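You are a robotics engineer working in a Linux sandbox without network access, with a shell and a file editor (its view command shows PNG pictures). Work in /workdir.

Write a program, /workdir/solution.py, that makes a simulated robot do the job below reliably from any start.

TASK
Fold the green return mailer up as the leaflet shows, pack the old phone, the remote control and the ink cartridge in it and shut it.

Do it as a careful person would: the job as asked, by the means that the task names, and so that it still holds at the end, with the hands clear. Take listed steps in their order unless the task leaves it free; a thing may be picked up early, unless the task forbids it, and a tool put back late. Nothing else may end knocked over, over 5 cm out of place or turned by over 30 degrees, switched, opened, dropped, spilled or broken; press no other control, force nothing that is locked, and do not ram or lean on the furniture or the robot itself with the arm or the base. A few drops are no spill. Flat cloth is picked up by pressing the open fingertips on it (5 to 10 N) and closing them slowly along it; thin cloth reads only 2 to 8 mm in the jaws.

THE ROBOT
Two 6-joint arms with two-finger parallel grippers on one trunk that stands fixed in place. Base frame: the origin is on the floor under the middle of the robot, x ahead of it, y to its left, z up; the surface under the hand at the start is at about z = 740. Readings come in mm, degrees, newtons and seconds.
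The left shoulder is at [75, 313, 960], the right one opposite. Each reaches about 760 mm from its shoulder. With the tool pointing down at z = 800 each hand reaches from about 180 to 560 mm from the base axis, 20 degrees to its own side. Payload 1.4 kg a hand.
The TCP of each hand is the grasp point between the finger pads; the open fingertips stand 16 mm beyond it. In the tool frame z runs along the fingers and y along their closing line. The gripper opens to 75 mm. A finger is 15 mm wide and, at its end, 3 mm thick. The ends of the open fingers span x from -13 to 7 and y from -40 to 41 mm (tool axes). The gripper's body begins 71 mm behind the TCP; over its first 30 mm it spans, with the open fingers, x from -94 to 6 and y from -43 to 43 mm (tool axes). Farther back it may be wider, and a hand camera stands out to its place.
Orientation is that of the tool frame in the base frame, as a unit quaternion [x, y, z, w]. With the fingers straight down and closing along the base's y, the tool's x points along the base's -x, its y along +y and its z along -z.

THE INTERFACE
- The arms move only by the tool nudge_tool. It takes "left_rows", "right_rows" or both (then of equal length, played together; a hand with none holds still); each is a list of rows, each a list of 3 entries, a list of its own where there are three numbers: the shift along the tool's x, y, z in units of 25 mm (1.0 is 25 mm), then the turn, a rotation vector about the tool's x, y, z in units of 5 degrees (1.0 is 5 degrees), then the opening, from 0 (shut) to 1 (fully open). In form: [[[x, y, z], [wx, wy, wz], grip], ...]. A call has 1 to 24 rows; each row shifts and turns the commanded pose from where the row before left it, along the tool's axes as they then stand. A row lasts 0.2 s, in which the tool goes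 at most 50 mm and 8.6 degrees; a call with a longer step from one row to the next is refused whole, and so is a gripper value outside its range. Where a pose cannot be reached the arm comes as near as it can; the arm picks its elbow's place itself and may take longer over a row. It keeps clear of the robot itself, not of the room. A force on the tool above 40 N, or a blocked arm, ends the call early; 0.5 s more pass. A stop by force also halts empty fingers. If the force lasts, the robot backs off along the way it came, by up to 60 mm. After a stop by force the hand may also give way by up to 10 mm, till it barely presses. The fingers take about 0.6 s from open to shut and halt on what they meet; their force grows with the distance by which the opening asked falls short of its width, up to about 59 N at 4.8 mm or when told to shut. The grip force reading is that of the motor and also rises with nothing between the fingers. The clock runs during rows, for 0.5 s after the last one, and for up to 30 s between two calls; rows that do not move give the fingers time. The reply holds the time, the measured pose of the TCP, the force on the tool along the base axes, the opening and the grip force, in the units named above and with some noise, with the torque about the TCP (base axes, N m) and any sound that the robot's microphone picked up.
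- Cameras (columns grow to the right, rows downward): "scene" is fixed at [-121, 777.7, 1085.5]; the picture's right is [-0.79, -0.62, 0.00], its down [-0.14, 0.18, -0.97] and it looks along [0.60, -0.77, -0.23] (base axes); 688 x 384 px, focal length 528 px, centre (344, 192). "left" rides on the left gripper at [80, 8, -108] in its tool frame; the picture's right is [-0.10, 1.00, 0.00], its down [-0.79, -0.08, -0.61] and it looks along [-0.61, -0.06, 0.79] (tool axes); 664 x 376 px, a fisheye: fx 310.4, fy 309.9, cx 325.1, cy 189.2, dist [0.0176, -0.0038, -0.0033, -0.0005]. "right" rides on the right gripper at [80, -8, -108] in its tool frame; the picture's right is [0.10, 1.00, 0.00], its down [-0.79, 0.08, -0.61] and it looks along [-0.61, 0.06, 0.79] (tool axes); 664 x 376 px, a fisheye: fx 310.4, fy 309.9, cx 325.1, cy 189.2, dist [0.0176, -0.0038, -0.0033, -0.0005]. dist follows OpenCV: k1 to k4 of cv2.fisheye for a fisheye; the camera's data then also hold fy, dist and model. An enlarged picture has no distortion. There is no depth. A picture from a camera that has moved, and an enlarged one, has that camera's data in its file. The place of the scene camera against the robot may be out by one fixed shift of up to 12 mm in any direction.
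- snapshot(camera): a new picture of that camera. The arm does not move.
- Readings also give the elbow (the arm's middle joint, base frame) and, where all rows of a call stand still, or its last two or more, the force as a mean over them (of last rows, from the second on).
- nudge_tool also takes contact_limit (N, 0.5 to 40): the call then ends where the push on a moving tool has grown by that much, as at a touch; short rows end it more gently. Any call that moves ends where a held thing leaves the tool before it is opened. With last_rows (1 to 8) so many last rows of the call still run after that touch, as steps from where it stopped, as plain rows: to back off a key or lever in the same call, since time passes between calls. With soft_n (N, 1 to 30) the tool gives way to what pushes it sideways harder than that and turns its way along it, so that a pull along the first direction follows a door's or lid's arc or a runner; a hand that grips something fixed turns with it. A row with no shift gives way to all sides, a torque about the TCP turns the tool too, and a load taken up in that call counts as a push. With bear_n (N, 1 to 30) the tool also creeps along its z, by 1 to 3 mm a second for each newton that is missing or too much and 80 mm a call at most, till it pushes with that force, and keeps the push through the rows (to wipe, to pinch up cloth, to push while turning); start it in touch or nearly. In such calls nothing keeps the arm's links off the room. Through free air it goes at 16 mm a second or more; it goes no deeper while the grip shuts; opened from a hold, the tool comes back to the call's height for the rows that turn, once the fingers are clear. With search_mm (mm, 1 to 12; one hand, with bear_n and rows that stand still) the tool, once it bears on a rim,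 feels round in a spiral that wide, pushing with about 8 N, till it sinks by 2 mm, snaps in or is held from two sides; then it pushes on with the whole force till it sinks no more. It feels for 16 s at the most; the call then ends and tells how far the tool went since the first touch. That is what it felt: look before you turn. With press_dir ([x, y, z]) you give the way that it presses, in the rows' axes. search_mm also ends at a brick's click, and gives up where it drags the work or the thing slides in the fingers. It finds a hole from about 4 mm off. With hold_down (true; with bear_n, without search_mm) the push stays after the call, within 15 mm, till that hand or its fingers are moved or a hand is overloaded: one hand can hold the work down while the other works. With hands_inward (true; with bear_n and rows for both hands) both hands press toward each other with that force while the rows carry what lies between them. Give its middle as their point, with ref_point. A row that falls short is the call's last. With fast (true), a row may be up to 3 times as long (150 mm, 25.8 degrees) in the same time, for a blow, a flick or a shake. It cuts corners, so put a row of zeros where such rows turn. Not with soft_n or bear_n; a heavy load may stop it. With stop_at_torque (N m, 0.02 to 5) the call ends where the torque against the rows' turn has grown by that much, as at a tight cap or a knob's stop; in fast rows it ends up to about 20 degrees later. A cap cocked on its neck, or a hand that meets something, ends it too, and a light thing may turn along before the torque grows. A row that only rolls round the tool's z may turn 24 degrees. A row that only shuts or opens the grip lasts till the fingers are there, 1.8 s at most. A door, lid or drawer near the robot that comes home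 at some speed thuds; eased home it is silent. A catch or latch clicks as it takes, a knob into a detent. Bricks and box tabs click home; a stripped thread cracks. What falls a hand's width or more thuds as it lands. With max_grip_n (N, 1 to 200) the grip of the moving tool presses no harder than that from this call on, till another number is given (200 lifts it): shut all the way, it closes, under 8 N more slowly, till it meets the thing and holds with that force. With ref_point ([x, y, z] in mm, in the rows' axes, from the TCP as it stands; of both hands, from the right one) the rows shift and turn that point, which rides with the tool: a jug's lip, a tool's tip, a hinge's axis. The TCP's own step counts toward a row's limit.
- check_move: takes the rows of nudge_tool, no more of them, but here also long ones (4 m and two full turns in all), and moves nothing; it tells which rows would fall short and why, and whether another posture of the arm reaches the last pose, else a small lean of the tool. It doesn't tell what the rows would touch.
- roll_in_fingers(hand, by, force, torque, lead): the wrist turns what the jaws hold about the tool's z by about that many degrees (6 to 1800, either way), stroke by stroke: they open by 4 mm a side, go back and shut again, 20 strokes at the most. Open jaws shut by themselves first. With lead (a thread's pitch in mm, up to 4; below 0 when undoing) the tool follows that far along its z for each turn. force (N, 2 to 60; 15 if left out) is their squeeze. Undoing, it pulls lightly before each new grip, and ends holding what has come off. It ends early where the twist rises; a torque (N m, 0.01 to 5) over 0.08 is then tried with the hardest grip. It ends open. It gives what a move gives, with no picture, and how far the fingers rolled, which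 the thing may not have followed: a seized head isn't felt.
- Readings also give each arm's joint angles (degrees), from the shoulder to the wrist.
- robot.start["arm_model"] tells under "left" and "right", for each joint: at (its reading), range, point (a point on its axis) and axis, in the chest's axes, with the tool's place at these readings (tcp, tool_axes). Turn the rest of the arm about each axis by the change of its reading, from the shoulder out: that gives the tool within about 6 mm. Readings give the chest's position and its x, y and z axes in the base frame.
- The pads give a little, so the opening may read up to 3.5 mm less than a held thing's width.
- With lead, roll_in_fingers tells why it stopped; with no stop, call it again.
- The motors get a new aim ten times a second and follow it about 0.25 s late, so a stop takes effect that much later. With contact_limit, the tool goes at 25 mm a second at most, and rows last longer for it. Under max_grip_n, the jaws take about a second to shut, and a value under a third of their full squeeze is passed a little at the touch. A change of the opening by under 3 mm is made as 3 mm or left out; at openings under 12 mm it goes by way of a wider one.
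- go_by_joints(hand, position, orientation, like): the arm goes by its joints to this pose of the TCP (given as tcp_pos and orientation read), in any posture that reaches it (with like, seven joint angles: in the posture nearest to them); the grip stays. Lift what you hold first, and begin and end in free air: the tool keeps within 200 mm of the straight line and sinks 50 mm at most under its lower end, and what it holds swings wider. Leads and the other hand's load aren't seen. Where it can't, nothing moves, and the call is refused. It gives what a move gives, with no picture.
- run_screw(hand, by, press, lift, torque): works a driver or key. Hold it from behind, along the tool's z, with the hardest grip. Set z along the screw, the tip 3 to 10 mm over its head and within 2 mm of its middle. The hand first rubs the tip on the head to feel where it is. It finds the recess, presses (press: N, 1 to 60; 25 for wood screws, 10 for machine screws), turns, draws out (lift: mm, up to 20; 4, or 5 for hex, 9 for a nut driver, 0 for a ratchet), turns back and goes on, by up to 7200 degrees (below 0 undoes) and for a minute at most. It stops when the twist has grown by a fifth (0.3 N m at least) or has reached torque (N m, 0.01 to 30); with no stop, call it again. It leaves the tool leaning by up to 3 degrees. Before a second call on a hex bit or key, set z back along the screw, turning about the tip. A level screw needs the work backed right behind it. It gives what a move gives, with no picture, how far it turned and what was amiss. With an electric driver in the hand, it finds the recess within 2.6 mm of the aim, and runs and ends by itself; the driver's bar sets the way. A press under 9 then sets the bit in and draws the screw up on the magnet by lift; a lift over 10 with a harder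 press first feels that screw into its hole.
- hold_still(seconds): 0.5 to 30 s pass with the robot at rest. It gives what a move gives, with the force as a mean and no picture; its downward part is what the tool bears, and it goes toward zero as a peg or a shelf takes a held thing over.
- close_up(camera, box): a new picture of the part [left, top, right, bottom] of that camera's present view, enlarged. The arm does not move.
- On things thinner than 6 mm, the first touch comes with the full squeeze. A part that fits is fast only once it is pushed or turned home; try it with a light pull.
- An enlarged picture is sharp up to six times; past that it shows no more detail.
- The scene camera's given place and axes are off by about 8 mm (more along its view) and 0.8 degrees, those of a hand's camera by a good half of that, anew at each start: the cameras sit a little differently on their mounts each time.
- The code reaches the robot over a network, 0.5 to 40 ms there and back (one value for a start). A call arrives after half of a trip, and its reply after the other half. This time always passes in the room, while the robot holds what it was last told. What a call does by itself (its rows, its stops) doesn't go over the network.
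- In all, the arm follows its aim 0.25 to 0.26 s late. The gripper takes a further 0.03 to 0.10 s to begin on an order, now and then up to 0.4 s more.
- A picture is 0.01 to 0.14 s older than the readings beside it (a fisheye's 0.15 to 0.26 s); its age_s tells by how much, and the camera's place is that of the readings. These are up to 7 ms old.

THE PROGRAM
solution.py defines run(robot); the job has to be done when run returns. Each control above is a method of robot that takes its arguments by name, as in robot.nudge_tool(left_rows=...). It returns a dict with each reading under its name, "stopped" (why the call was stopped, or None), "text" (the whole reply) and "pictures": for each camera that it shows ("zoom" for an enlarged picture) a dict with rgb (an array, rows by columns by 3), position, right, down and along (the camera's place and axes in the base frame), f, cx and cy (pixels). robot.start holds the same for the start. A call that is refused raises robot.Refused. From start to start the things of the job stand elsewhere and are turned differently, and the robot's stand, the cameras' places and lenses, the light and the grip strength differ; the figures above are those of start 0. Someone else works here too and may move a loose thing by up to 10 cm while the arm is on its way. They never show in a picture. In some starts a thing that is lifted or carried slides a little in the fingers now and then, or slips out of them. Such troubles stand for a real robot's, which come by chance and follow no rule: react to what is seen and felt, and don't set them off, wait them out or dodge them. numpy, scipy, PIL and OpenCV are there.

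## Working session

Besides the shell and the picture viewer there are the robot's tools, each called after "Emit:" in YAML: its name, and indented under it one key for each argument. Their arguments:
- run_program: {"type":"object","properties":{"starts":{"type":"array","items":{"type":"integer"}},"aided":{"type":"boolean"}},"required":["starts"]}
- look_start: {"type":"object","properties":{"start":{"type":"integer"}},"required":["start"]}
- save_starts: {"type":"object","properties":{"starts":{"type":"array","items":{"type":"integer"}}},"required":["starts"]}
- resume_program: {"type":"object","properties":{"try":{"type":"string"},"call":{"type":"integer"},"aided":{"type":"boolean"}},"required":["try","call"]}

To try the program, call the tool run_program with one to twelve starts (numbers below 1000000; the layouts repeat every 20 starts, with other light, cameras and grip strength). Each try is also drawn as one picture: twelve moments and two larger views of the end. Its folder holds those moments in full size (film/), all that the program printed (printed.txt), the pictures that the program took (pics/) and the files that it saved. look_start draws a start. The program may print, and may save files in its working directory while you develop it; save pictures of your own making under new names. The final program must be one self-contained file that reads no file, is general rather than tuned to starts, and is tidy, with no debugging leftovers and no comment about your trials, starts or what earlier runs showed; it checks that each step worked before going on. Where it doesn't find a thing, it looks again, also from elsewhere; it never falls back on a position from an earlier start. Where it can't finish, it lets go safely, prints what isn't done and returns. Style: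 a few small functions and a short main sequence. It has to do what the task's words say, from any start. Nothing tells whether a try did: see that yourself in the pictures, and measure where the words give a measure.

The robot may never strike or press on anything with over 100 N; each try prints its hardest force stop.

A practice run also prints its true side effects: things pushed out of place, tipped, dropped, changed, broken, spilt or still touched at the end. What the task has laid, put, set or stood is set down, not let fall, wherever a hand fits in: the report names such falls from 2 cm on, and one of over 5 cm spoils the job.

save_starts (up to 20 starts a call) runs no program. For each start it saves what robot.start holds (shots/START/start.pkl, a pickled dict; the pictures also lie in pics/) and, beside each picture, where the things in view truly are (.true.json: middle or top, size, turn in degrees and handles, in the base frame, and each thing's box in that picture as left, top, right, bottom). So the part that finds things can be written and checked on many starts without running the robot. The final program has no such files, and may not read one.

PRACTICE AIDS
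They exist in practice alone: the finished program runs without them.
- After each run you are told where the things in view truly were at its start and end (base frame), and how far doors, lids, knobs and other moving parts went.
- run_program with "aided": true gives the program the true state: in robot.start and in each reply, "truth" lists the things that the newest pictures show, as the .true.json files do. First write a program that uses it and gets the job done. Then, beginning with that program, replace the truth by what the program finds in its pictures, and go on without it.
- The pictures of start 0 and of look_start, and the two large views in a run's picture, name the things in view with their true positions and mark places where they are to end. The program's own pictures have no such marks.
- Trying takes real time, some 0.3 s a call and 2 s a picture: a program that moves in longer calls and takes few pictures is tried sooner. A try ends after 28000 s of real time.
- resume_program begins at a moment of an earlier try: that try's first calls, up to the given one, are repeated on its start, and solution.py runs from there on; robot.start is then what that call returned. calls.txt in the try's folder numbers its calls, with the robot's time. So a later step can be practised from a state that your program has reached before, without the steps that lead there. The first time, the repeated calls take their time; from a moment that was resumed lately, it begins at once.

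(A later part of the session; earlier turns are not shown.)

View /workdir/v/scenes0.png

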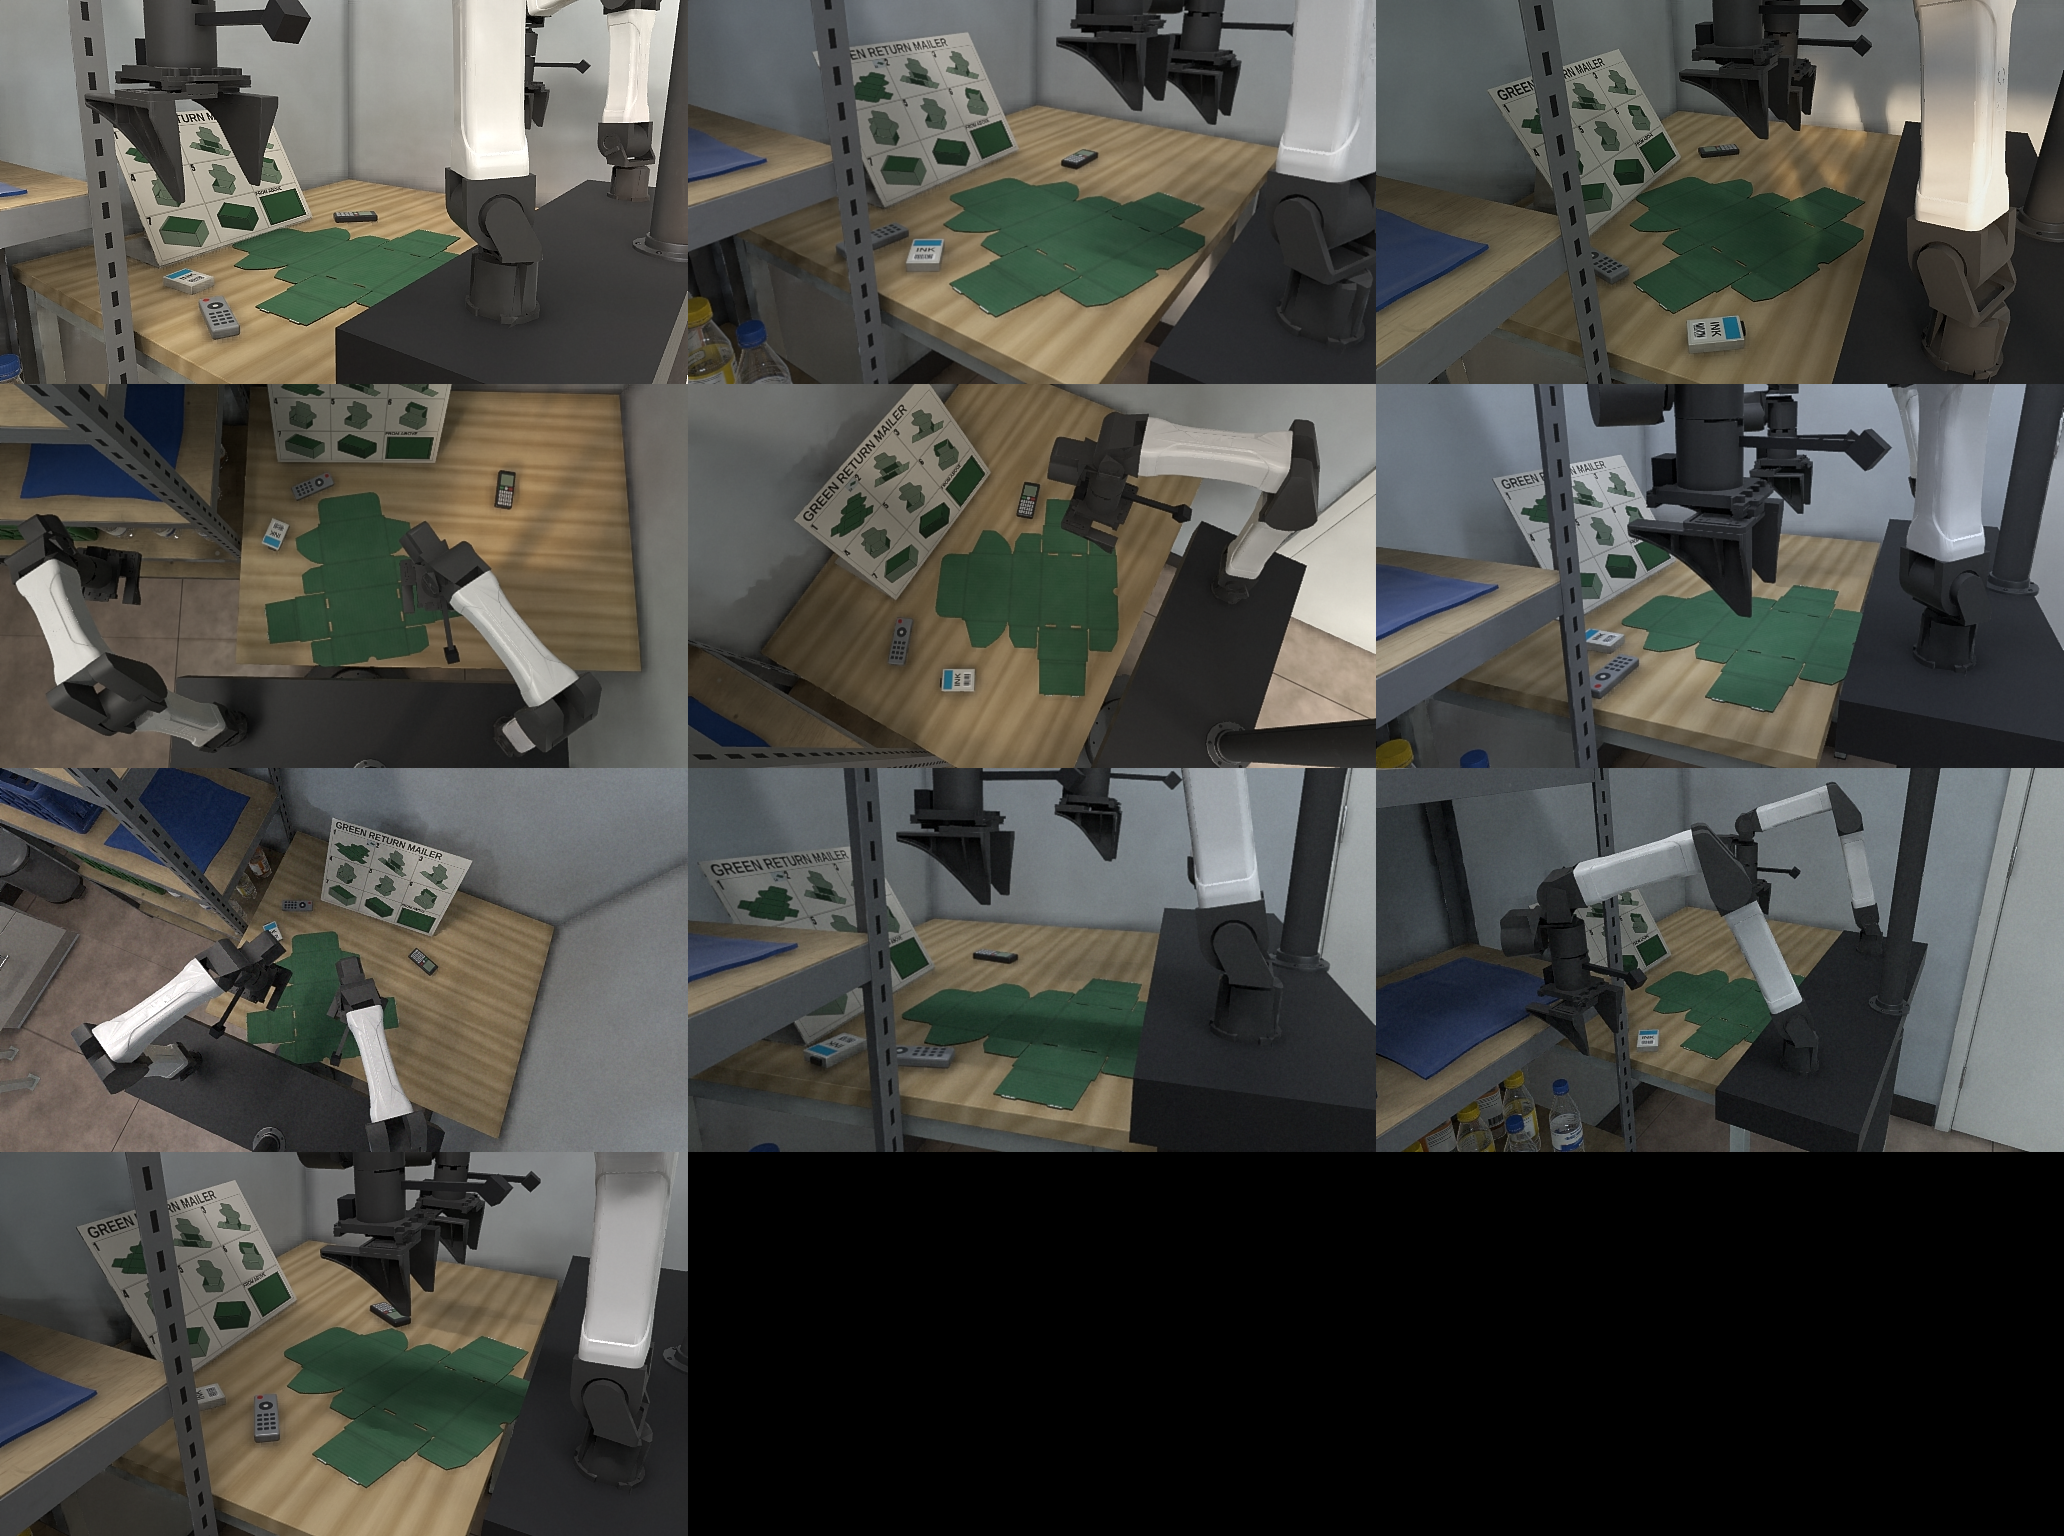

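View /workdir/v/scenes1.png

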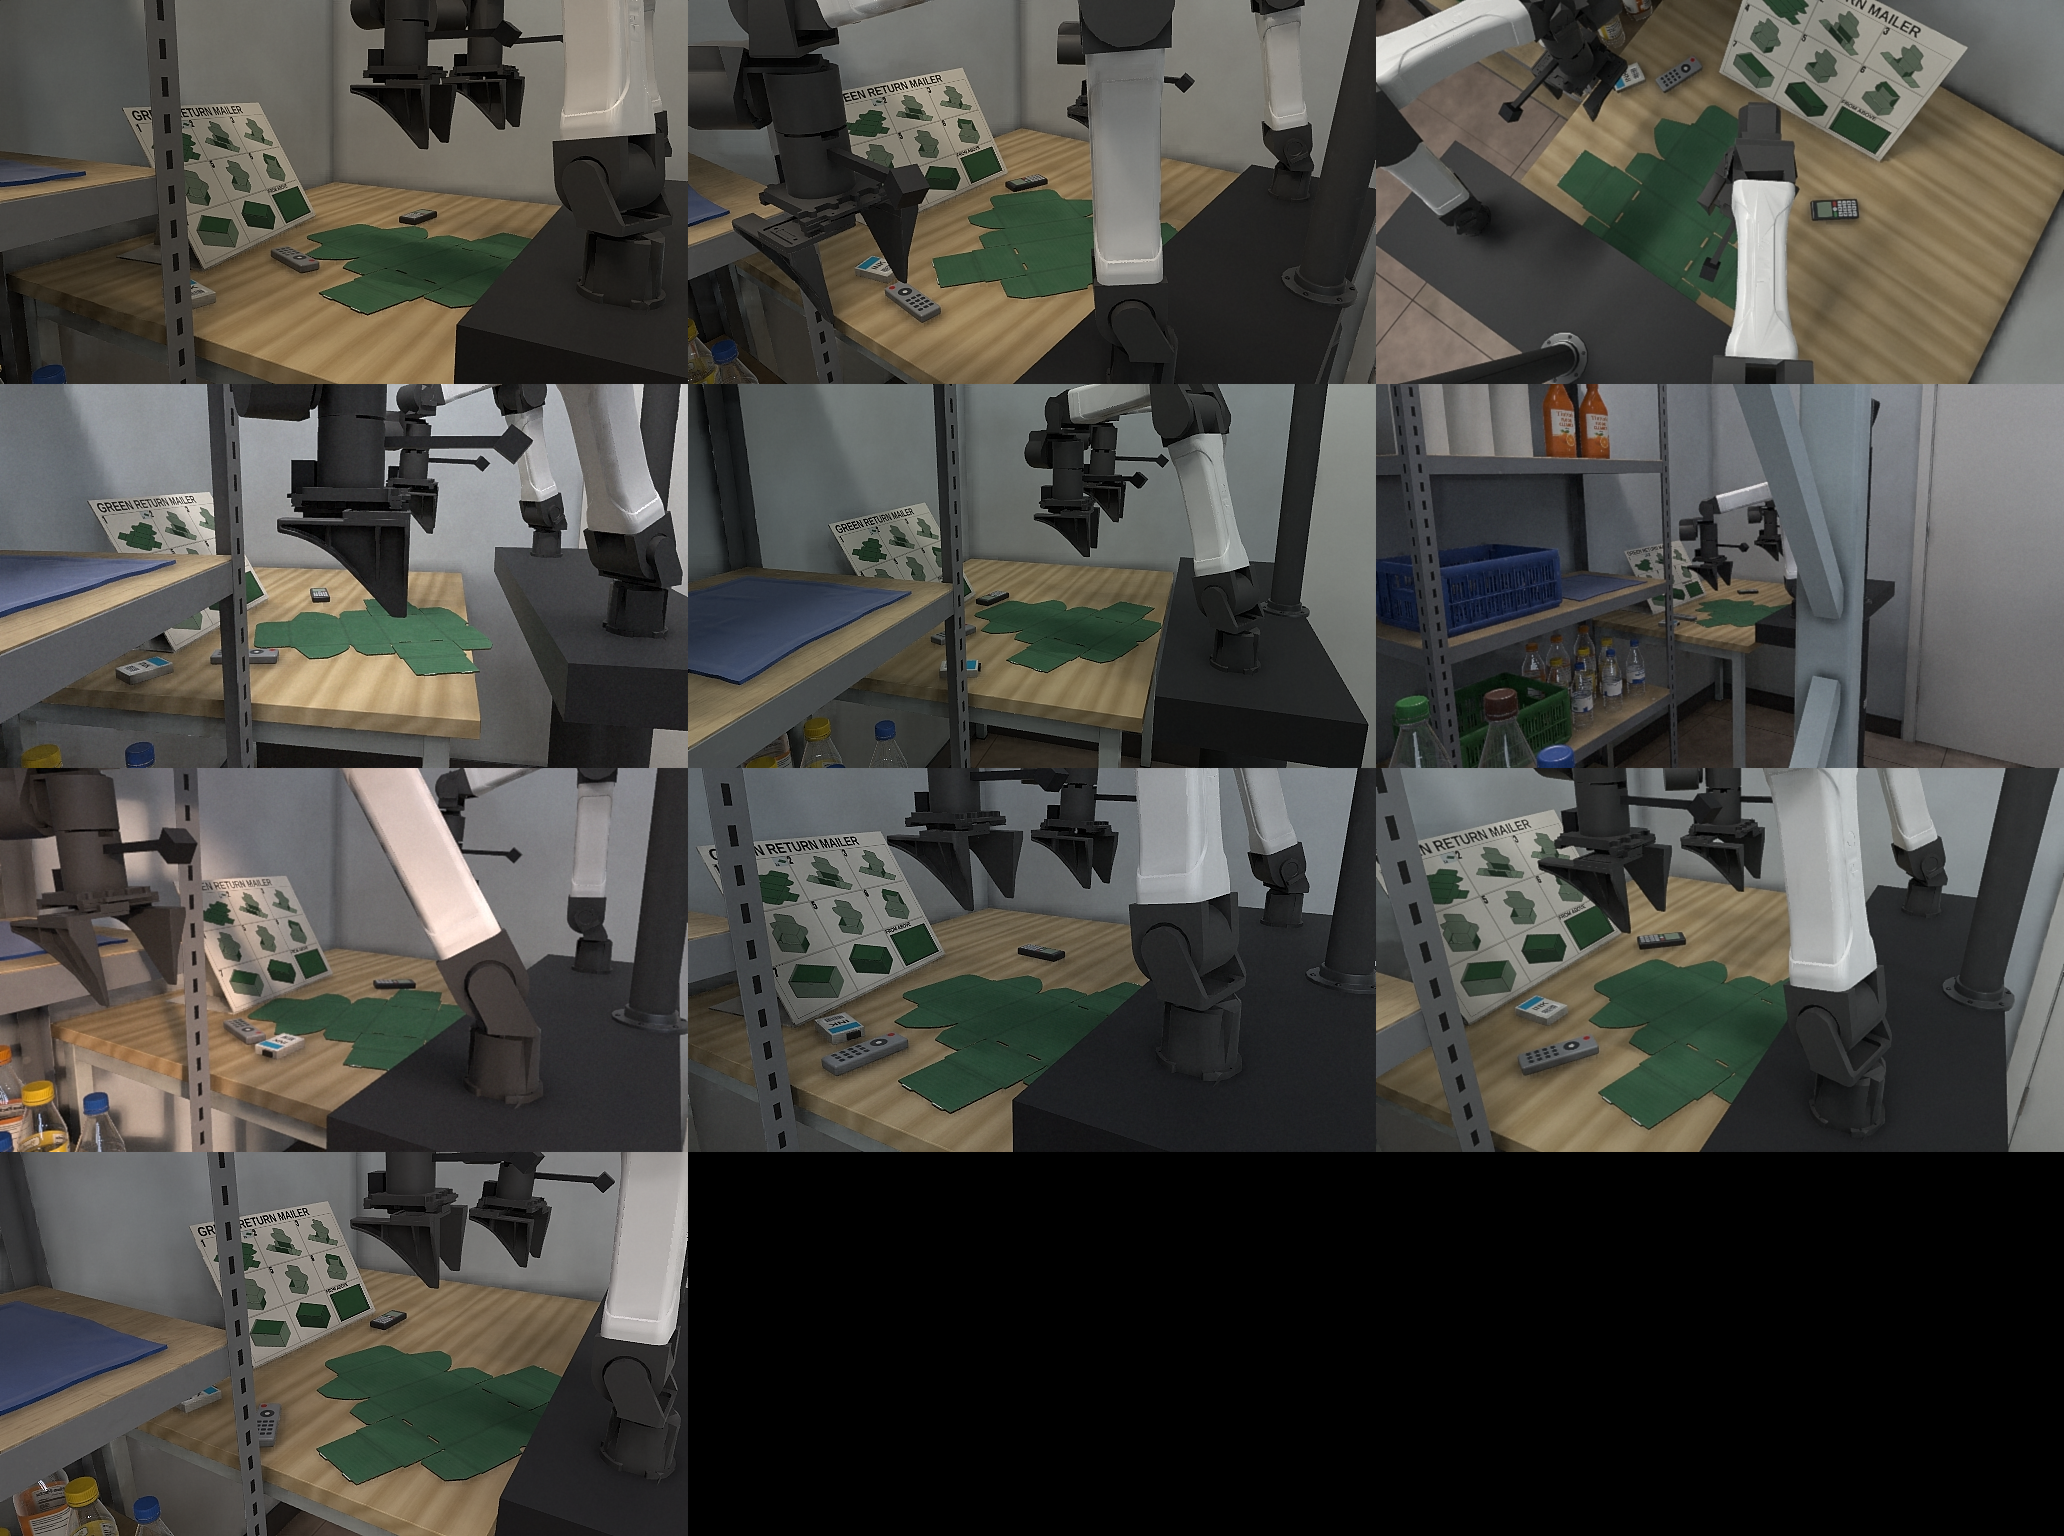

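```bash
cd /workdir; python3 -c "
import importlib.metadata as m
print(sorted((d.metadata['Name'],d.version) for d in m.distributions()))"; which gcc g++ cc
```

```text
[('PyOpenGL', '3.1.10'), ('absl-py', '2.2.2'), ('etils', '1.12.0'), ('fsspec', '2024.12.0'), ('glfw', '2.10.0'), ('importlib_resources', '6.4.4'), ('mujoco', '3.10.0'), ('numpy', '2.3.5'), ('opencv-python-headless', '4.12.0.88'), ('pillow', '12.3.0'), ('scipy', '1.16.1'), ('typing_extensions', '4.15.0'), ('zipp', '3.21.0')]which: no gcc in (/usr/local/sbin:/usr/local/bin:/usr/sbin:/usr/bin:/sbin:/bin)
which: no g++ in (/usr/local/sbin:/usr/local/bin:/usr/sbin:/usr/bin:/sbin:/bin)
which: no cc in (/usr/local/sbin:/usr/local/bin:/usr/sbin:/usr/bin:/sbin:/bin)
```

```bash
cd /workdir; cat > solution.py <<'EOF'
import json, numpy as np
from PIL import Image
def run(robot):
    print(json.dumps(robot.start.get('truth'), indent=0)[:6000])
    r = robot.close_up(camera='scene', box=[120, 30, 340, 215])
    print(r['text'])
    print({k:(v if k!='rgb' else v.shape) for k,v in r['pictures']['zoom'].items()})
    for box in ([135,50,235,110],[195,45,295,105],[150,95,250,155],[210,85,310,145],[170,135,270,195],[230,120,330,180]):
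        robot.close_up(camera='scene', box=box)
    r = robot.nudge_tool(left_rows=[[[0,0,-1],[0,0,0],1.0]])
    print(r['text'])
    print(r.keys())
EOF
```

```text
(no output)
```

Emit:
run_program:
  starts: [1]
  aided: true

```text
start 1: the program ran to its end; ended at 1 s after 8 calls; force stops 0; side effects: none; picture: runs/002_start1/film.png
truly, at the start (base frame, mm): green return mailer middle [392.0, 81.0, 741.0], turned -103.0 degrees; old phone middle [602.0, -239.0, 748.0], turned -180.0 degrees; green return mailer inside top [396.0, 80.0, 743.0], turned -103.0 degrees; remote control middle [671.0, 296.0, 748.0], turned -8.0 degrees; ink cartridge middle [573.0, 279.0, 748.0], turned -143.0 degrees; green return mailer right front ear middle [276.0, -16.0, 741.0], turned to -0.0 degrees (shut 90.0, open 0.0); green return mailer right wall top middle [353.0, -90.0, 741.0], turned to 0.0 degrees (shut 90.0, open 0.0); green return mailer right outer wall middle [362.0, -51.0, 741.0], turned to -0.0 degrees (shut 90.0, open 0.0); green return mailer right inner wall middle [345.0, -128.0, 741.0], turned to 0.0 degrees (shut 90.0, open 0.0); green return mailer front wall middle [301.0, 101.0, 741.0], turned to -0.0 degrees (shut 90.0, open 0.0); green return mailer left front ear middle [329.0, 218.0, 741.0], turned to -0.0 degrees (shut 90.0, open 0.0); green return mailer right back ear middle [455.0, -57.0, 741.0], turned to 0.0 degrees (shut 90.0, open 0.0); green return mailer left outer wall middle [422.0, 212.0, 741.0], turned to -0.0 degrees (shut 90.0, open 0.0); green return mailer left wall top middle [430.0, 251.0, 741.0], turned to 0.0 degrees (shut 90.0, open 0.0); green return mailer back wall middle [483.0, 60.0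, 741.0], turned to -0.0 degrees (shut 90.0, open 0.0); green return mailer left inner wall middle [439.0, 289.0, 741.0], turned to 0.0 degrees (shut 90.0, open 0.0)
truly, at the end (base frame, mm): green return mailer middle [392.0, 81.0, 741.0], turned -103.0 degrees; old phone middle [602.0, -239.0, 748.0], turned -180.0 degrees; green return mailer inside top [396.0, 80.0, 743.0], turned -103.0 degrees; remote control middle [671.0, 296.0, 748.0], turned -8.0 degrees; ink cartridge middle [573.0, 279.0, 748.0], turned -143.0 degrees; green return mailer right front ear middle [276.0, -16.0, 741.0], turned to -0.0 degrees (shut 90.0, open 0.0); green return mailer right wall top middle [353.0, -90.0, 741.0], turned to 0.0 degrees (shut 90.0, open 0.0); green return mailer right outer wall middle [362.0, -51.0, 741.0], turned to -0.0 degrees (shut 90.0, open 0.0); green return mailer right inner wall middle [345.0, -128.0, 741.0], turned to 0.0 degrees (shut 90.0, open 0.0); green return mailer front wall middle [301.0, 101.0, 741.0], turned to -0.0 degrees (shut 90.0, open 0.0); green return mailer right back ear middle [455.0, -57.0, 741.0], turned to 0.0 degrees (shut 90.0, open 0.0); green return mailer left front ear middle [329.0, 218.0, 741.0], turned to -0.0 degrees (shut 90.0, open 0.0); green return mailer left outer wall middle [422.0, 212.0, 741.0], turned to -0.0 degrees (shut 90.0, open 0.0); green return mailer back wall middle [483.0, 60.0, 741.0], turned to -0.0 degrees (shut 90.0, open 0.0); green return mailer left wall top middle [430.0, 251.0, 741.0], turned to 0.0 degrees (shut 90.0, open 0.0); green return mailer left inner wall middle [439.0, 289.0, 741.0], turned to 0.0 degrees (shut 90.0, open 0.0)
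truly, parts that move: green return mailer right front ear turns from 90 (shut) to 0 (open) degrees: -0 at the start, -0 to -0 on the way, -0 at the end; green return mailer right wall top turns from 90 (shut) to 0 (open) degrees: 0 at the start, 0 to 0 on the way, 0 at the end; green return mailer right outer wall turns from 90 (shut) to 0 (open) degrees: -0 at the start, -0 to -0 on the way, -0 at the end; green return mailer right inner wall turns from 90 (shut) to 0 (open) degrees: 0 at the start, 0 to 0 on the way, 0 at the end; green return mailer front wall turns from 90 (shut) to 0 (open) degrees: -0 at the start, -0 to -0 on the way, -0 at the end; green return mailer left front ear turns from 90 (shut) to 0 (open) degrees: -0 at the start, -0 to -0 on the way, -0 at the end; green return mailer right back ear turns from 90 (shut) to 0 (open) degrees: 0 at the start, 0 to 0 on the way, 0 at the end; green return mailer left outer wall turns from 90 (shut) to 0 (open) degrees: -0 at the start, -0 to -0 on the way, -0 at the end

"moves": "turns",
"axis": [
0.98,
-0.22,
0.0
],
"pivot": [
414.0,
177.0,
741.0
],
"now": -0.0,
"shut_open": [
90.0,
0.0
]
},
{
"name": "green return mailer left wall top",
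"centre": [
430.0,
251.0,
741.0
],
"moves": "turns",
"axis": [
0.98,
-0.22,
0.0
],
"pivot": [
430.0,
248.0,
741.0
],
"now": 0.0,
"shut_open": [
90.0,
0.0
]
},
{
"name": "green return mailer back wall",
"centre": [
483.0,
60.0,
741.0
],
"moves": "turns",
"axis": [
-0.22,
-0.98,
0.0
],
"pivot": [
447.0,
68.0,
741.0
],
"now": -0.0,
"shut_open": [
90.0,
0.0
]
},
{
"name": "green return mailer left inner wall",
"centre": [
439.0,
289.0,
741.0
],
"handles": [
[
445.0,
317.0,
741.0
]
],
"moves": "turns",
"axis": [
0.98,
-0.22,
0.0
],
"pivot": [
431.0,
254.0,
741.0
],
"now": 0.0,
"shut_open": [
90.0,
0.0
]
}
]
2.08 times; it has an f, cx and cy of its own
{'position': array([  59.5,  767.7, 1149.7]), 'right': array([-0.8253, -0.5648,  0.    ]), 'down': array([-0.2097,  0.3064, -0.9285]), 'along': array([ 0.5244, -0.7663, -0.3713]), 'f': 1095.0, 'cx': 580.6, 'cy': 336.3, 'age_s': 0.043, 'rgb': (384, 688, 3)}
time_s: 1.1
left_tcp_pos: [288.3, 169.5, 1032.2]
left_orientation: [0.005, 1.0, -0.012, 0.011]
left_ft_force: [-3.7, 2.1, -2.3]
left_torque: [-0.02, -0.05, -0.02]
left_gripper_width: 75.0
left_grip_force: 0.1
left_joint angles: [25.3, 6.1, 0.0, 86.0, 86.2, 89.4, 24.8]
left_elbow: [102.9, 279.1, 1222.9]
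left hand out of reach, approached as far as the arm can: row 1 (row 1: joint 4 at its end (1 is at the shoulder); short by 5.0 mm and 0.0 degrees)
right_tcp_pos: [264.6, -53.0, 950.9]
right_orientation: [-0.006, 1.0, 0.005, -0.003]
right_ft_force: [0.0, 0.4, -0.1]
right_torque: [-0.02, 0.02, -0.02]
right_gripper_width: 75.0
right_grip_force: 0.1
right_joint angles: [44.5, 17.3, 0.0, 91.2, 71.3, 89.2, 43.8]
right_elbow: [130.0, -230.9, 1211.9]
left joints allow a turn about the tool's z of: [150.0, -90.0]
chest position: [-0.0, 0.1, 959.8]
chest axes: [[1.0, 0.0, 0.0], [0.0, 1.0, 0.0], [0.0, 0.0, 1.0]]
dict_keys(['stopped', 'text', 'time_s', 'left_tcp_pos', 'left_orientation', 'left_ft_force', 'left_torque', 'left_gripper_width', 'left_grip_force', 'left_joint angles', 'left_elbow', 'left hand out of reach, approached as far as the arm can', 'right_tcp_pos', 'right_orientation', 'right_ft_force', 'right_torque', 'right_gripper_width', 'right_grip_force', 'right_joint angles', 'right_elbow', "left joints allow a turn about the tool's z of", 'chest position', 'chest axes', 'truth', 'pictures'])
```

```bash
cd /workdir; ls -R runs | head -60; cat runs/002_start1/calls.txt; head -c 1500 runs/002_start1/printed.txt
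```

```text
runs:
002_start1

runs/002_start1:
calls.txt
film
film.png
pics
printed.txt
solution.py

runs/002_start1/film:
00_0s.png
01_0s.png
02_0s.png
03_0s.png
04_0s.png
05_0s.png
06_1s.png
07_1s.png
08_1s.png
09_1s.png
10_1s.png
11_1s.png

runs/002_start1/pics:
000_left.json
000_left.png
000_right.json
000_right.png
000_scene.json
000_scene.png
001_zoom.json
001_zoom.png
002_zoom.json
002_zoom.png
003_zoom.json
003_zoom.png
004_zoom.json
004_zoom.png
005_zoom.json
005_zoom.png
006_zoom.json
006_zoom.png
007_zoom.json
007_zoom.png
1 0.0 s close_up
2 0.1 s close_up
3 0.1 s close_up
4 0.2 s close_up
5 0.2 s close_up
6 0.3 s close_up
7 0.3 s close_up
8 1.1 s nudge_tool
[
{
"name": "green return mailer",
"centre": [
392.0,
81.0,
741.0
],
"size": [
196.0,
113.0,
3.0
],
"yaw": -103.0,
"tilt": 0,
"foot_top_z": [
740.0,
743.0
]
},
{
"name": "old phone",
"centre": [
602.0,
-239.0,
748.0
],
"size": [
44.0,
102.0,
16.0
],
"yaw": -180.0,
"tilt": 0,
"foot_top_z": [
740.0,
756.0
]
},
{
"name": "green return mailer inside",
"top": [
396.0,
80.0,
743.0
],
"size": [
152.0,
86.0
],
"yaw": -103.0
},
{
"name": "remote control",
"centre": [
671.0,
296.0,
748.0
],
"size": [
38.0,
110.0,
16.0
],
"yaw": -8.0,
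"tilt": 0,
"foot_top_z": [
740.0,
756.0
]
},
{
"name": "ink cartridge",
"centre": [
573.0,
279.0,
748.0
],
"size": [
48.0,
77.0,
16.0
],
"yaw": -143.0,
"tilt": 0,
"foot_top_z": [
740.0,
756.0
]
},
{
"name": "green return mailer right front ear",
"centre": [
276.0,
-16.0,
741.0
],
"handles": [
[
276.0,
-36.0,
741.0
]
],
"moves": "turns",
"axis": [
-0.98,
0.22,
0.0
],
"pivot": [
280.0,
9.0,
741.0
],
"now": -0.0,
"shut_open": [
90.0,
0.0
]
},
{
"name": "green return mailer right wall top",
"centre": [
353.0,
-90.0,
741.0
],
"moves": "turns",
"axis": [
-0.98,
0.22,
0.0
],
"pivot": [
354.0,
-86.0,
741.0
],
"now": 0.0,
"shut_open": [
90.0,
0.0
]
},
{
"name": "green return mailer right outer wall",
"centre": [
362.0,
-51.0,
741.0
],
"moves": "turns",
"axis": [
-0.98,
0.22,
0.0
],
"pivot": [
370.0,
-15.0,
741.0
],
"now": -0.0,
"shut_open": [
90.0,
0.0
]
},
{
"name": "green return mailer right inner wall",
"centre": [
345.0,
-128.0,
741.0
],
"handles": [
[
339.0,
-
```

```bash
cd /workdir; cat > mont.py <<'EOF'
import sys
from PIL import Image, ImageDraw
def mont(files, out, cols=2, scale=1.0):
    ims=[Image.open(f).convert('RGB') for f in files]
    ims=[i.resize((int(i.width*scale),int(i.height*scale)),Image.LANCZOS) for i in ims]
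    w=max(i.width for i in ims); h=max(i.height for i in ims)
    rows=(len(ims)+cols-1)//cols
    W=Image.new('RGB',(w*cols,h*rows))
    for k,(i,f) in enumerate(zip(ims,files)):
        W.paste(i,((k%cols)*w,(k//cols)*h))
        ImageDraw.Draw(W).text(((k%cols)*w+3,(k//cols)*h+3),f.split('/')[-1][:-4],fill=(255,255,0))
    W.save(out)
if __name__=='__main__':
    mont(sys.argv[4:],sys.argv[1],int(sys.argv[2]),float(sys.argv[3]))
EOF
python3 mont.py v/a.png 2 1 runs/002_start1/pics/00[2-7]_zoom.png
```

```text
(no output)
```

View /workdir/v/a.png

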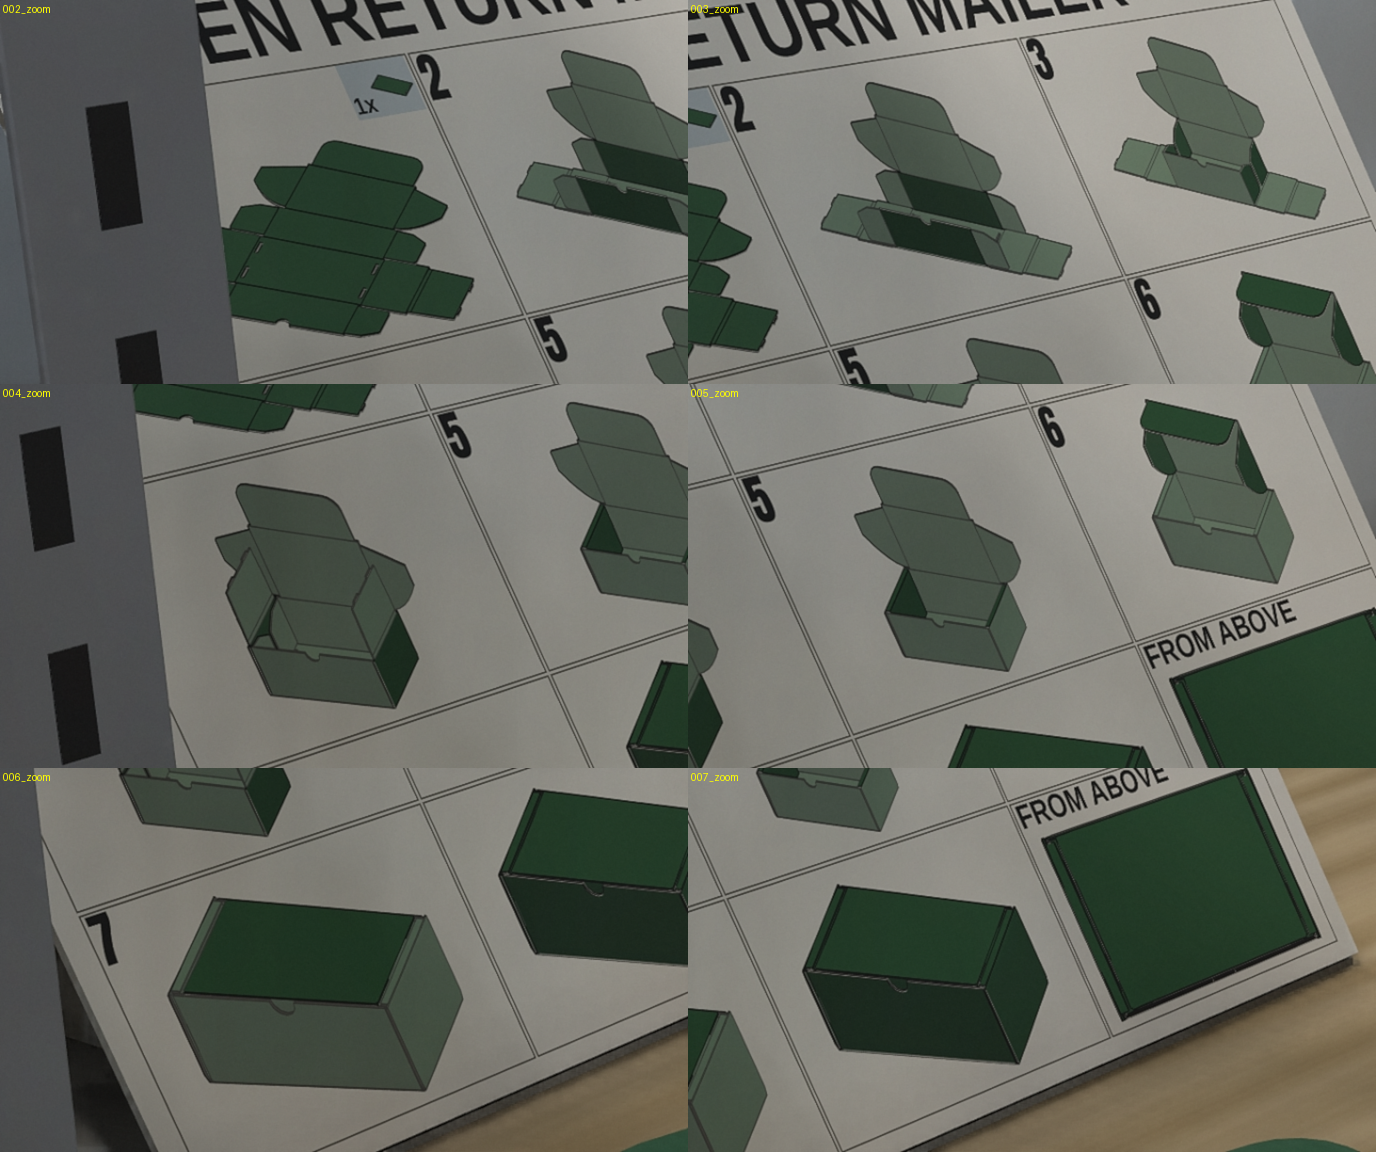

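View /workdir/runs/002_start1/film.png

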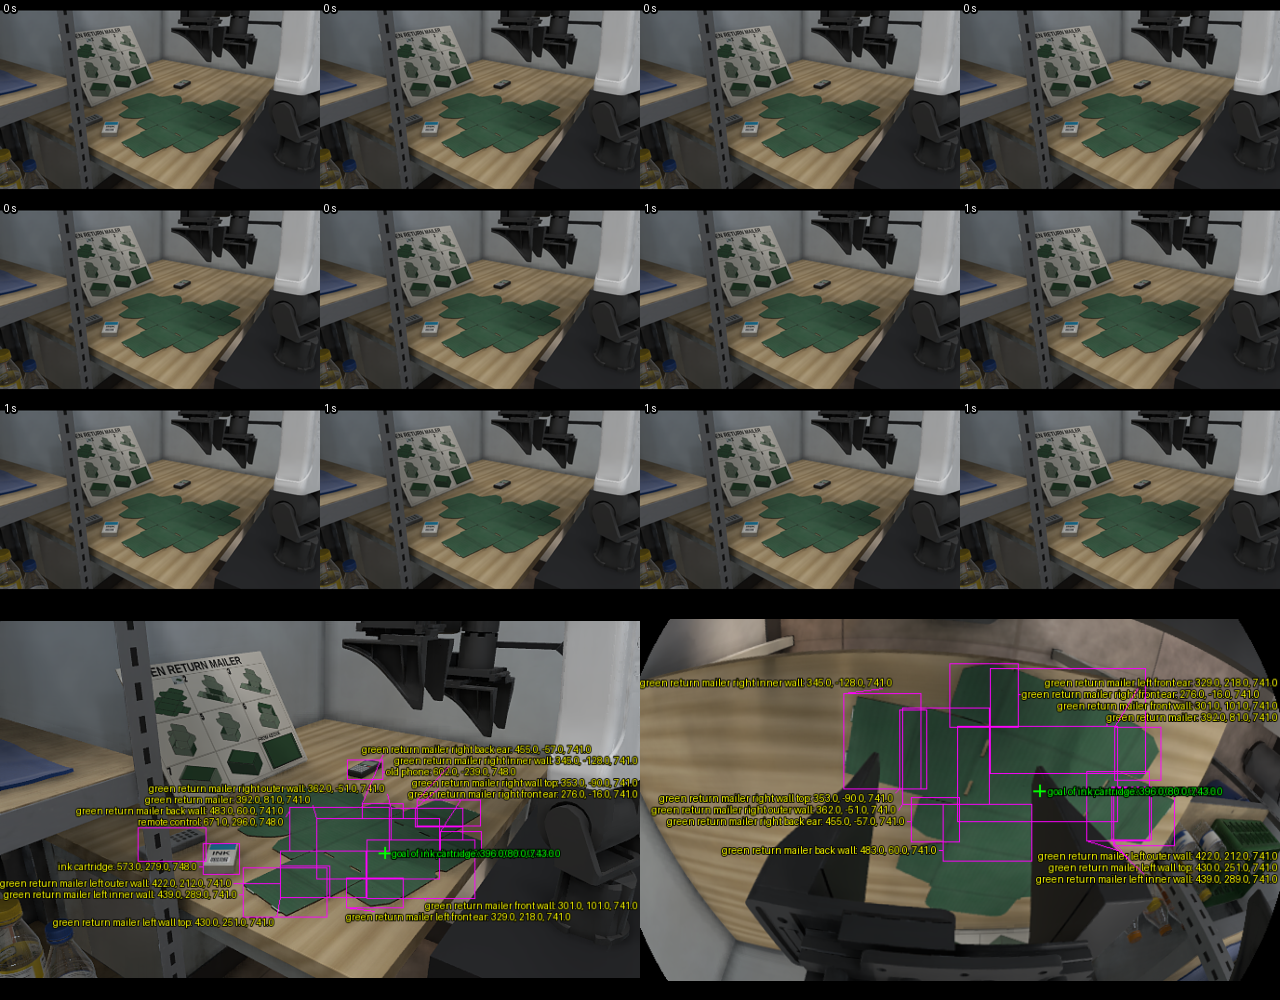

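```bash
cd /workdir; cat > lib.py <<'EOF'
import json, numpy as np, cv2
from scipy.spatial.transform import Rotation as Rot
np.set_printoptions(precision=1, suppress=True, linewidth=200)
def unit(v):
    v=np.asarray(v,float); return v/np.linalg.norm(v)
def pose_of(r,h):
    return np.array(r[h+'_tcp_pos'],float), Rot.from_quat(r[h+'_orientation']).as_matrix()
def rows_between(p0,R0,p1,R1,grip,step=30,astep=7.5,n=None):
    rv=Rot.from_matrix(R0.T@R1).as_rotvec()
    if n is None: n=max(1,int(np.ceil(max(np.linalg.norm(p1-p0)/step,np.degrees(np.linalg.norm(rv))/astep))))
    rows=[];R=R0
    for i in range(n):
        rows.append([list(R.T@(p1-p0)/n/25),list(np.degrees(rv)/n/5),grip])
        R=R@Rot.from_rotvec(rv/n).as_matrix()
    return rows
DOWN=np.diag([-1.,1,-1])
EOF
cat > exp.py <<'EOF'
def run(robot):
    r=robot.start
    def go(h,p,R,g=1.0):
        nonlocal r
        p0,R0=pose_of(r,h)
        rows=rows_between(p0,R0,np.array(p,float),R,g)
        for i in range(0,len(rows),24):
            r=robot.nudge_tool(**{h+'_rows':rows[i:i+24]})
        print(h,p,'->',r[h+'_tcp_pos'],r[h+'_orientation'],r[h+'_ft_force'],r['stopped'],[k for k in r if 'reach' in k])
    go('right',[200,-560,950],DOWN)
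    s=robot.snapshot(camera='scene')
    for t in s['truth']: print(t)
    for y in range(3):
        for x in range(2):
            robot.close_up(camera='scene',box=[235+x*100,105+y*70,235+x*100+140,105+y*70+78])
    for k in range(3):
        r=robot.nudge_tool(left_rows=[[[0,0,0],[0,0,0],1.0]])
        print(r['left_tcp_pos'])
    for k in range(6):
        r=robot.nudge_tool(left_rows=[[[0,0,0.1],[0,0,0],1.0]])
        print(r['left_tcp_pos'],r['left_ft_force'])
    for k in range(6):
        r=robot.nudge_tool(left_rows=[[[0,0,-0.1],[0,0,0],1.0]])
        print(r['left_tcp_pos'],r['left_ft_force'])
    for k in range(6):
        r=robot.nudge_tool(left_rows=[[[0,-0.1,0],[0,0,0],1.0]])
        print(r['left_tcp_pos'],r['left_ft_force'])
    go('left',[440,-100,950],DOWN)
    s=robot.snapshot(camera='left')
    for t in s['truth']: print(t)
    go('left',[600,-50,900],DOWN)
    s=robot.snapshot(camera='left')
    for t in s['truth']: print(t)
EOF
cat lib.py exp.py > solution.py
```

```text
(no output)
```

Emit:
run_program:
  starts: [4]
  aided: true

```text
start 4: the program ran to its end; ended at 23 s after 33 calls; force stops 0; side effects: none; picture: runs/003_start4/film.png
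truly, at the start (base frame, mm): green return mailer middle [380.0, -180.0, 741.0], turned -65.0 degrees; old phone middle [570.0, -357.0, 748.0], turned -164.0 degrees; green return mailer inside top [384.0, -178.0, 743.0], turned -65.0 degrees; remote control middle [659.0, 109.0, 748.0], turned -158.0 degrees; ink cartridge middle [497.0, 125.0, 748.0], turned -62.0 degrees; green return mailer front wall middle [296.0, -219.0, 741.0], turned to -0.0 degrees (shut 90.0, open 0.0); green return mailer right front ear middle [347.0, -327.0, 741.0], turned to -0.0 degrees (shut 90.0, open 0.0); green return mailer right outer wall middle [437.0, -302.0, 741.0], turned to -0.0 degrees (shut 90.0, open 0.0); green return mailer left front ear middle [247.0, -109.0, 741.0], turned to -0.0 degrees (shut 90.0, open 0.0); green return mailer right wall top middle [454.0, -339.0, 741.0], turned to 0.0 degrees (shut 90.0, open 0.0); green return mailer back wall middle [465.0, -141.0, 741.0], turned to -0.0 degrees (shut 90.0, open 0.0); green return mailer left outer wall middle [324.0, -57.0, 741.0], turned to -0.0 degrees (shut 90.0, open 0.0); green return mailer right back ear middle [514.0, -251.0, 741.0], turned to 0.0 degrees (shut 90.0, open 0.0); green return mailer right inner wall middle [470.0, -374.0, 741.0], turned to 0.0 degrees (shut 90.0, open 0.0); green return mailer left wall top middle [307.0, -21.0, 741.0], turned to 0.0 degrees (shut 90.0, open 0.0); green return mailer left back ear middle [413.0, -32.0, 741.0], turned to 0.0 degrees (shut 90.0, open 0.0)
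truly, at the end (base frame, mm): green return mailer middle [380.0, -180.0, 741.0], turned -65.0 degrees; old phone middle [570.0, -357.0, 748.0], turned -164.0 degrees; green return mailer inside top [384.0, -178.0, 743.0], turned -65.0 degrees; remote control middle [659.0, 109.0, 748.0], turned -158.0 degrees; ink cartridge middle [497.0, 125.0, 748.0], turned -62.0 degrees; green return mailer left back ear middle [413.0, -32.0, 741.0], turned to 0.0 degrees (shut 90.0, open 0.0); green return mailer left lid wing middle [499.0, 1.0, 741.0], turned to 0.0 degrees (shut 90.0, open 0.0); green return mailer left inner wall middle [290.0, 15.0, 741.0], turned to 0.0 degrees (shut 90.0, open 0.0); green return mailer left wall top middle [307.0, -21.0, 741.0], turned to 0.0 degrees (shut 90.0, open 0.0); green return mailer left outer wall middle [324.0, -57.0, 741.0], turned to -0.0 degrees (shut 90.0, open 0.0); green return mailer back wall middle [465.0, -141.0, 741.0], turned to -0.0 degrees (shut 90.0, open 0.0); green return mailer lid middle [548.0, -102.0, 741.0], turned to -0.0 degrees (shut 90.0, open 0.0); green return mailer left front ear middle [247.0, -109.0, 741.0], turned to -0.0 degrees (shut 90.0, open 0.0); green return mailer tuck flap middle [627.0, -66.0, 741.0], turned to -0.0 degrees (shut 90.0, open 0.0); green return mailer right front ear middle [347.0, -327.0, 741.0], turned to -0.0 degrees (shut 90.0, open 0.0); green return mailer front wall middle [296.0, -219.0, 741.0], turned to -0.0 degrees (shut 90.0, open 0.0)
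truly, parts that move: green return mailer front wall turns from 90 (shut) to 0 (open) degrees: -0 at the start, -0 to -0 on the way, -0 at the end; green return mailer right front ear turns from 90 (shut) to 0 (open) degrees: -0 at the start, -0 to -0 on the way, -0 at the end; green return mailer right outer wall turns from 90 (shut) to 0 (open) degrees: -0 at the start, -0 to -0 on the way, -0 at the end; green return mailer left front ear turns from 90 (shut) to 0 (open) degrees: -0 at the start, -0 to -0 on the way, -0 at the end; green return mailer right wall top turns from 90 (shut) to 0 (open) degrees: 0 at the start, 0 to 0 on the way, 0 at the end; green return mailer back wall turns from 90 (shut) to 0 (open) degrees: -0 at the start, -0 to -0 on the way, -0 at the end; green return mailer left outer wall turns from 90 (shut) to 0 (open) degrees: -0 at the start, -0 to -0 on the way, -0 at the end; green return mailer right back ear turns from 90 (shut) to 0 (open) degrees: 0 at the start, 0 to 0 on the way, 0 at the end
]}
{'name': 'ink cartridge', 'centre': [497.0, 125.0, 748.0], 'size': [48.0, 77.0, 16.0], 'yaw': -62.0, 'tilt': 0, 'foot_top_z': [740.0, 756.0]}
{'name': 'green return mailer left back ear', 'centre': [413.0, -32.0, 741.0], 'handles': [[401.0, -16.0, 741.0]], 'moves': 'turns', 'axis': [0.91, 0.42, 0.0], 'pivot': [426.0, -54.0, 741.0], 'now': 0.0, 'shut_open': [90.0, 0.0]}
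{'name': 'green return mailer left lid wing', 'centre': [499.0, 1.0, 741.0], 'handles': [[497.0, 32.0, 741.0]], 'moves': 'turns', 'axis': [0.91, 0.42, 0.0], 'pivot': [510.0, -24.0, 741.0], 'now': 0.0, 'shut_open': [90.0, 0.0]}
{'name': 'green return mailer left inner wall', 'centre': [290.0, 15.0, 741.0], 'handles': [[279.0, 40.0, 741.0]], 'moves': 'turns', 'axis': [0.91, 0.42, 0.0], 'pivot': [306.0, -18.0, 741.0], 'now': 0.0, 'shut_open': [90.0, 0.0]}
{'name': 'green return mailer left wall top', 'centre': [307.0, -21.0, 741.0], 'moves': 'turns', 'axis': [0.91, 0.42, 0.0], 'pivot': [308.0, -24.0, 741.0], 'now': 0.0, 'shut_open': [90.0, 0.0]}
{'name': 'green return mailer left outer wall', 'centre': [324.0, -57.0, 741.0], 'moves': 'turns', 'axis': [0.91, 0.42, 0.0], 'pivot': [339.0, -91.0, 741.0], 'now': -0.0, 'shut_open': [90.0, 0.0]}
{'name': 'green return mailer back wall', 'centre': [465.0, -141.0, 741.0], 'moves': 'turns', 'axis': [0.42, -0.91, 0.0], 'pivot': [432.0, -156.0, 741.0], 'now': -0.0, 'shut_open': [90.0, 0.0]}
{'name': 'green return mailer lid', 'centre': [548.0, -102.0, 741.0], 'moves': 'turns', 'axis': [0.42, -0.91, 0.0], 'pivot': [498.0, -126.0, 741.0], 'now': -0.0, 'shut_open': [90.0, 0.0]}
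{'name': 'green return mailer left front ear', 'centre': [247.0, -109.0, 741.0], 'handles': [[242.0, -90.0, 741.0]], 'moves': 'turns', 'axis': [0.91, 0.42, 0.0], 'pivot': [255.0, -133.0, 741.0], 'now': -0.0, 'shut_open': [90.0, 0.0]}
{'name': 'green return mailer tuck flap', 'centre': [627.0, -66.0, 741.0], 'handles': [[650.0, -55.0, 741.0]], 'moves': 'turns', 'axis': [0.42, -0.91, 0.0], 'pivot': [597.0, -80.0, 741.0], 'now': -0.0, 'shut_open': [90.0, 0.0]}
{'name': 'green return mailer right front ear', 'centre': [347.0, -327.0, 741.0], 'handles': [[359.0, -343.0, 741.0]], 'moves': 'turns', 'axis': [-0.91, -0.42, 0.0], 'pivot': [335.0, -305.0, 741.0], 'now': -0.0, 'shut_open': [90.0, 0.0]}
{'name': 'green return mailer front wall', 'centre': [296.0, -219.0, 741.0], 'moves': 'turns', 'axis': [-0.42, 0.91, 0.0], 'pivot': [329.0, -203.0, 741.0], 'now': -0.0, 'shut_open': [90.0, 0.0]}
```

```bash
cd /workdir; grep -v "^{" runs/003_start4/printed.txt; ls runs/003_start4/pics; python3 mont.py v/a.png 2 1 runs/003_start4/pics/*_zoom.png runs/003_start4/pics/0[1-9]?_left.png
```

```text
right [200, -560, 950] -> [196.3, -553.3, 950.3] [0.015, 1.0, 0.004, -0.008] [-3.2, 5.0, -3.1] None []
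[290.9, 411.5, 981.3]
[290.9, 411.5, 981.3]
[290.9, 411.5, 981.3]
[291.1, 411.6, 981.2] [1.2, 0.0, 1.0]
[291.3, 411.9, 980.1] [2.1, 1.7, 2.2]
[290.5, 411.3, 977.1] [3.8, 1.1, 2.1]
[290.8, 411.6, 975.1] [1.5, 0.4, 1.5]
[290.8, 411.9, 972.1] [2.1, 0.3, 2.7]
[290.6, 411.5, 969.6] [1.4, 0.6, 1.7]
[290.8, 411.5, 969.5] [0.4, 0.5, -0.1]
[290.4, 411.3, 969.6] [-0.9, 0.0, -0.4]
[289.9, 411.2, 969.7] [-3.2, -1.9, -3.6]
[289.2, 410.8, 971.1] [-3.2, -0.6, -3.6]
[290.3, 411.2, 974.1] [-3.2, -0.7, -3.7]
[289.6, 411.2, 976.3] [-3.6, -1.8, -2.9]
[290.0, 410.2, 977.0] [-1.3, 0.4, -1.8]
[290.7, 408.5, 977.0] [-1.1, 0.9, -1.0]
[291.4, 406.5, 977.1] [1.0, 2.2, -1.3]
[292.1, 404.5, 977.0] [1.8, 1.7, -1.2]
[292.8, 402.7, 976.9] [1.6, 1.6, -0.1]
[292.8, 400.2, 977.3] [1.8, 2.3, -0.8]
left [440, -100, 950] -> [392.7, 55.1, 966.2] [0.001, 1.0, -0.007, 0.005] [-8.8, 6.0, -3.2] None ['left hand out of reach, approached as far as the arm can']
left [600, -50, 900] -> [396.4, 53.5, 961.8] [-0.001, 1.0, -0.007, 0.003] [-9.1, 5.0, -3.8] None ['left hand out of reach, approached as far as the arm can']
000_left.json
000_left.png
000_right.json
000_right.png
000_scene.json
000_scene.png
002_scene.json
002_scene.png
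003_zoom.json
003_zoom.png
004_zoom.json
004_zoom.png
005_zoom.json
005_zoom.png
006_zoom.json
006_zoom.png
007_zoom.json
007_zoom.png
008_zoom.json
008_zoom.png
034_left.json
034_left.png
036_left.json
036_left.png
```

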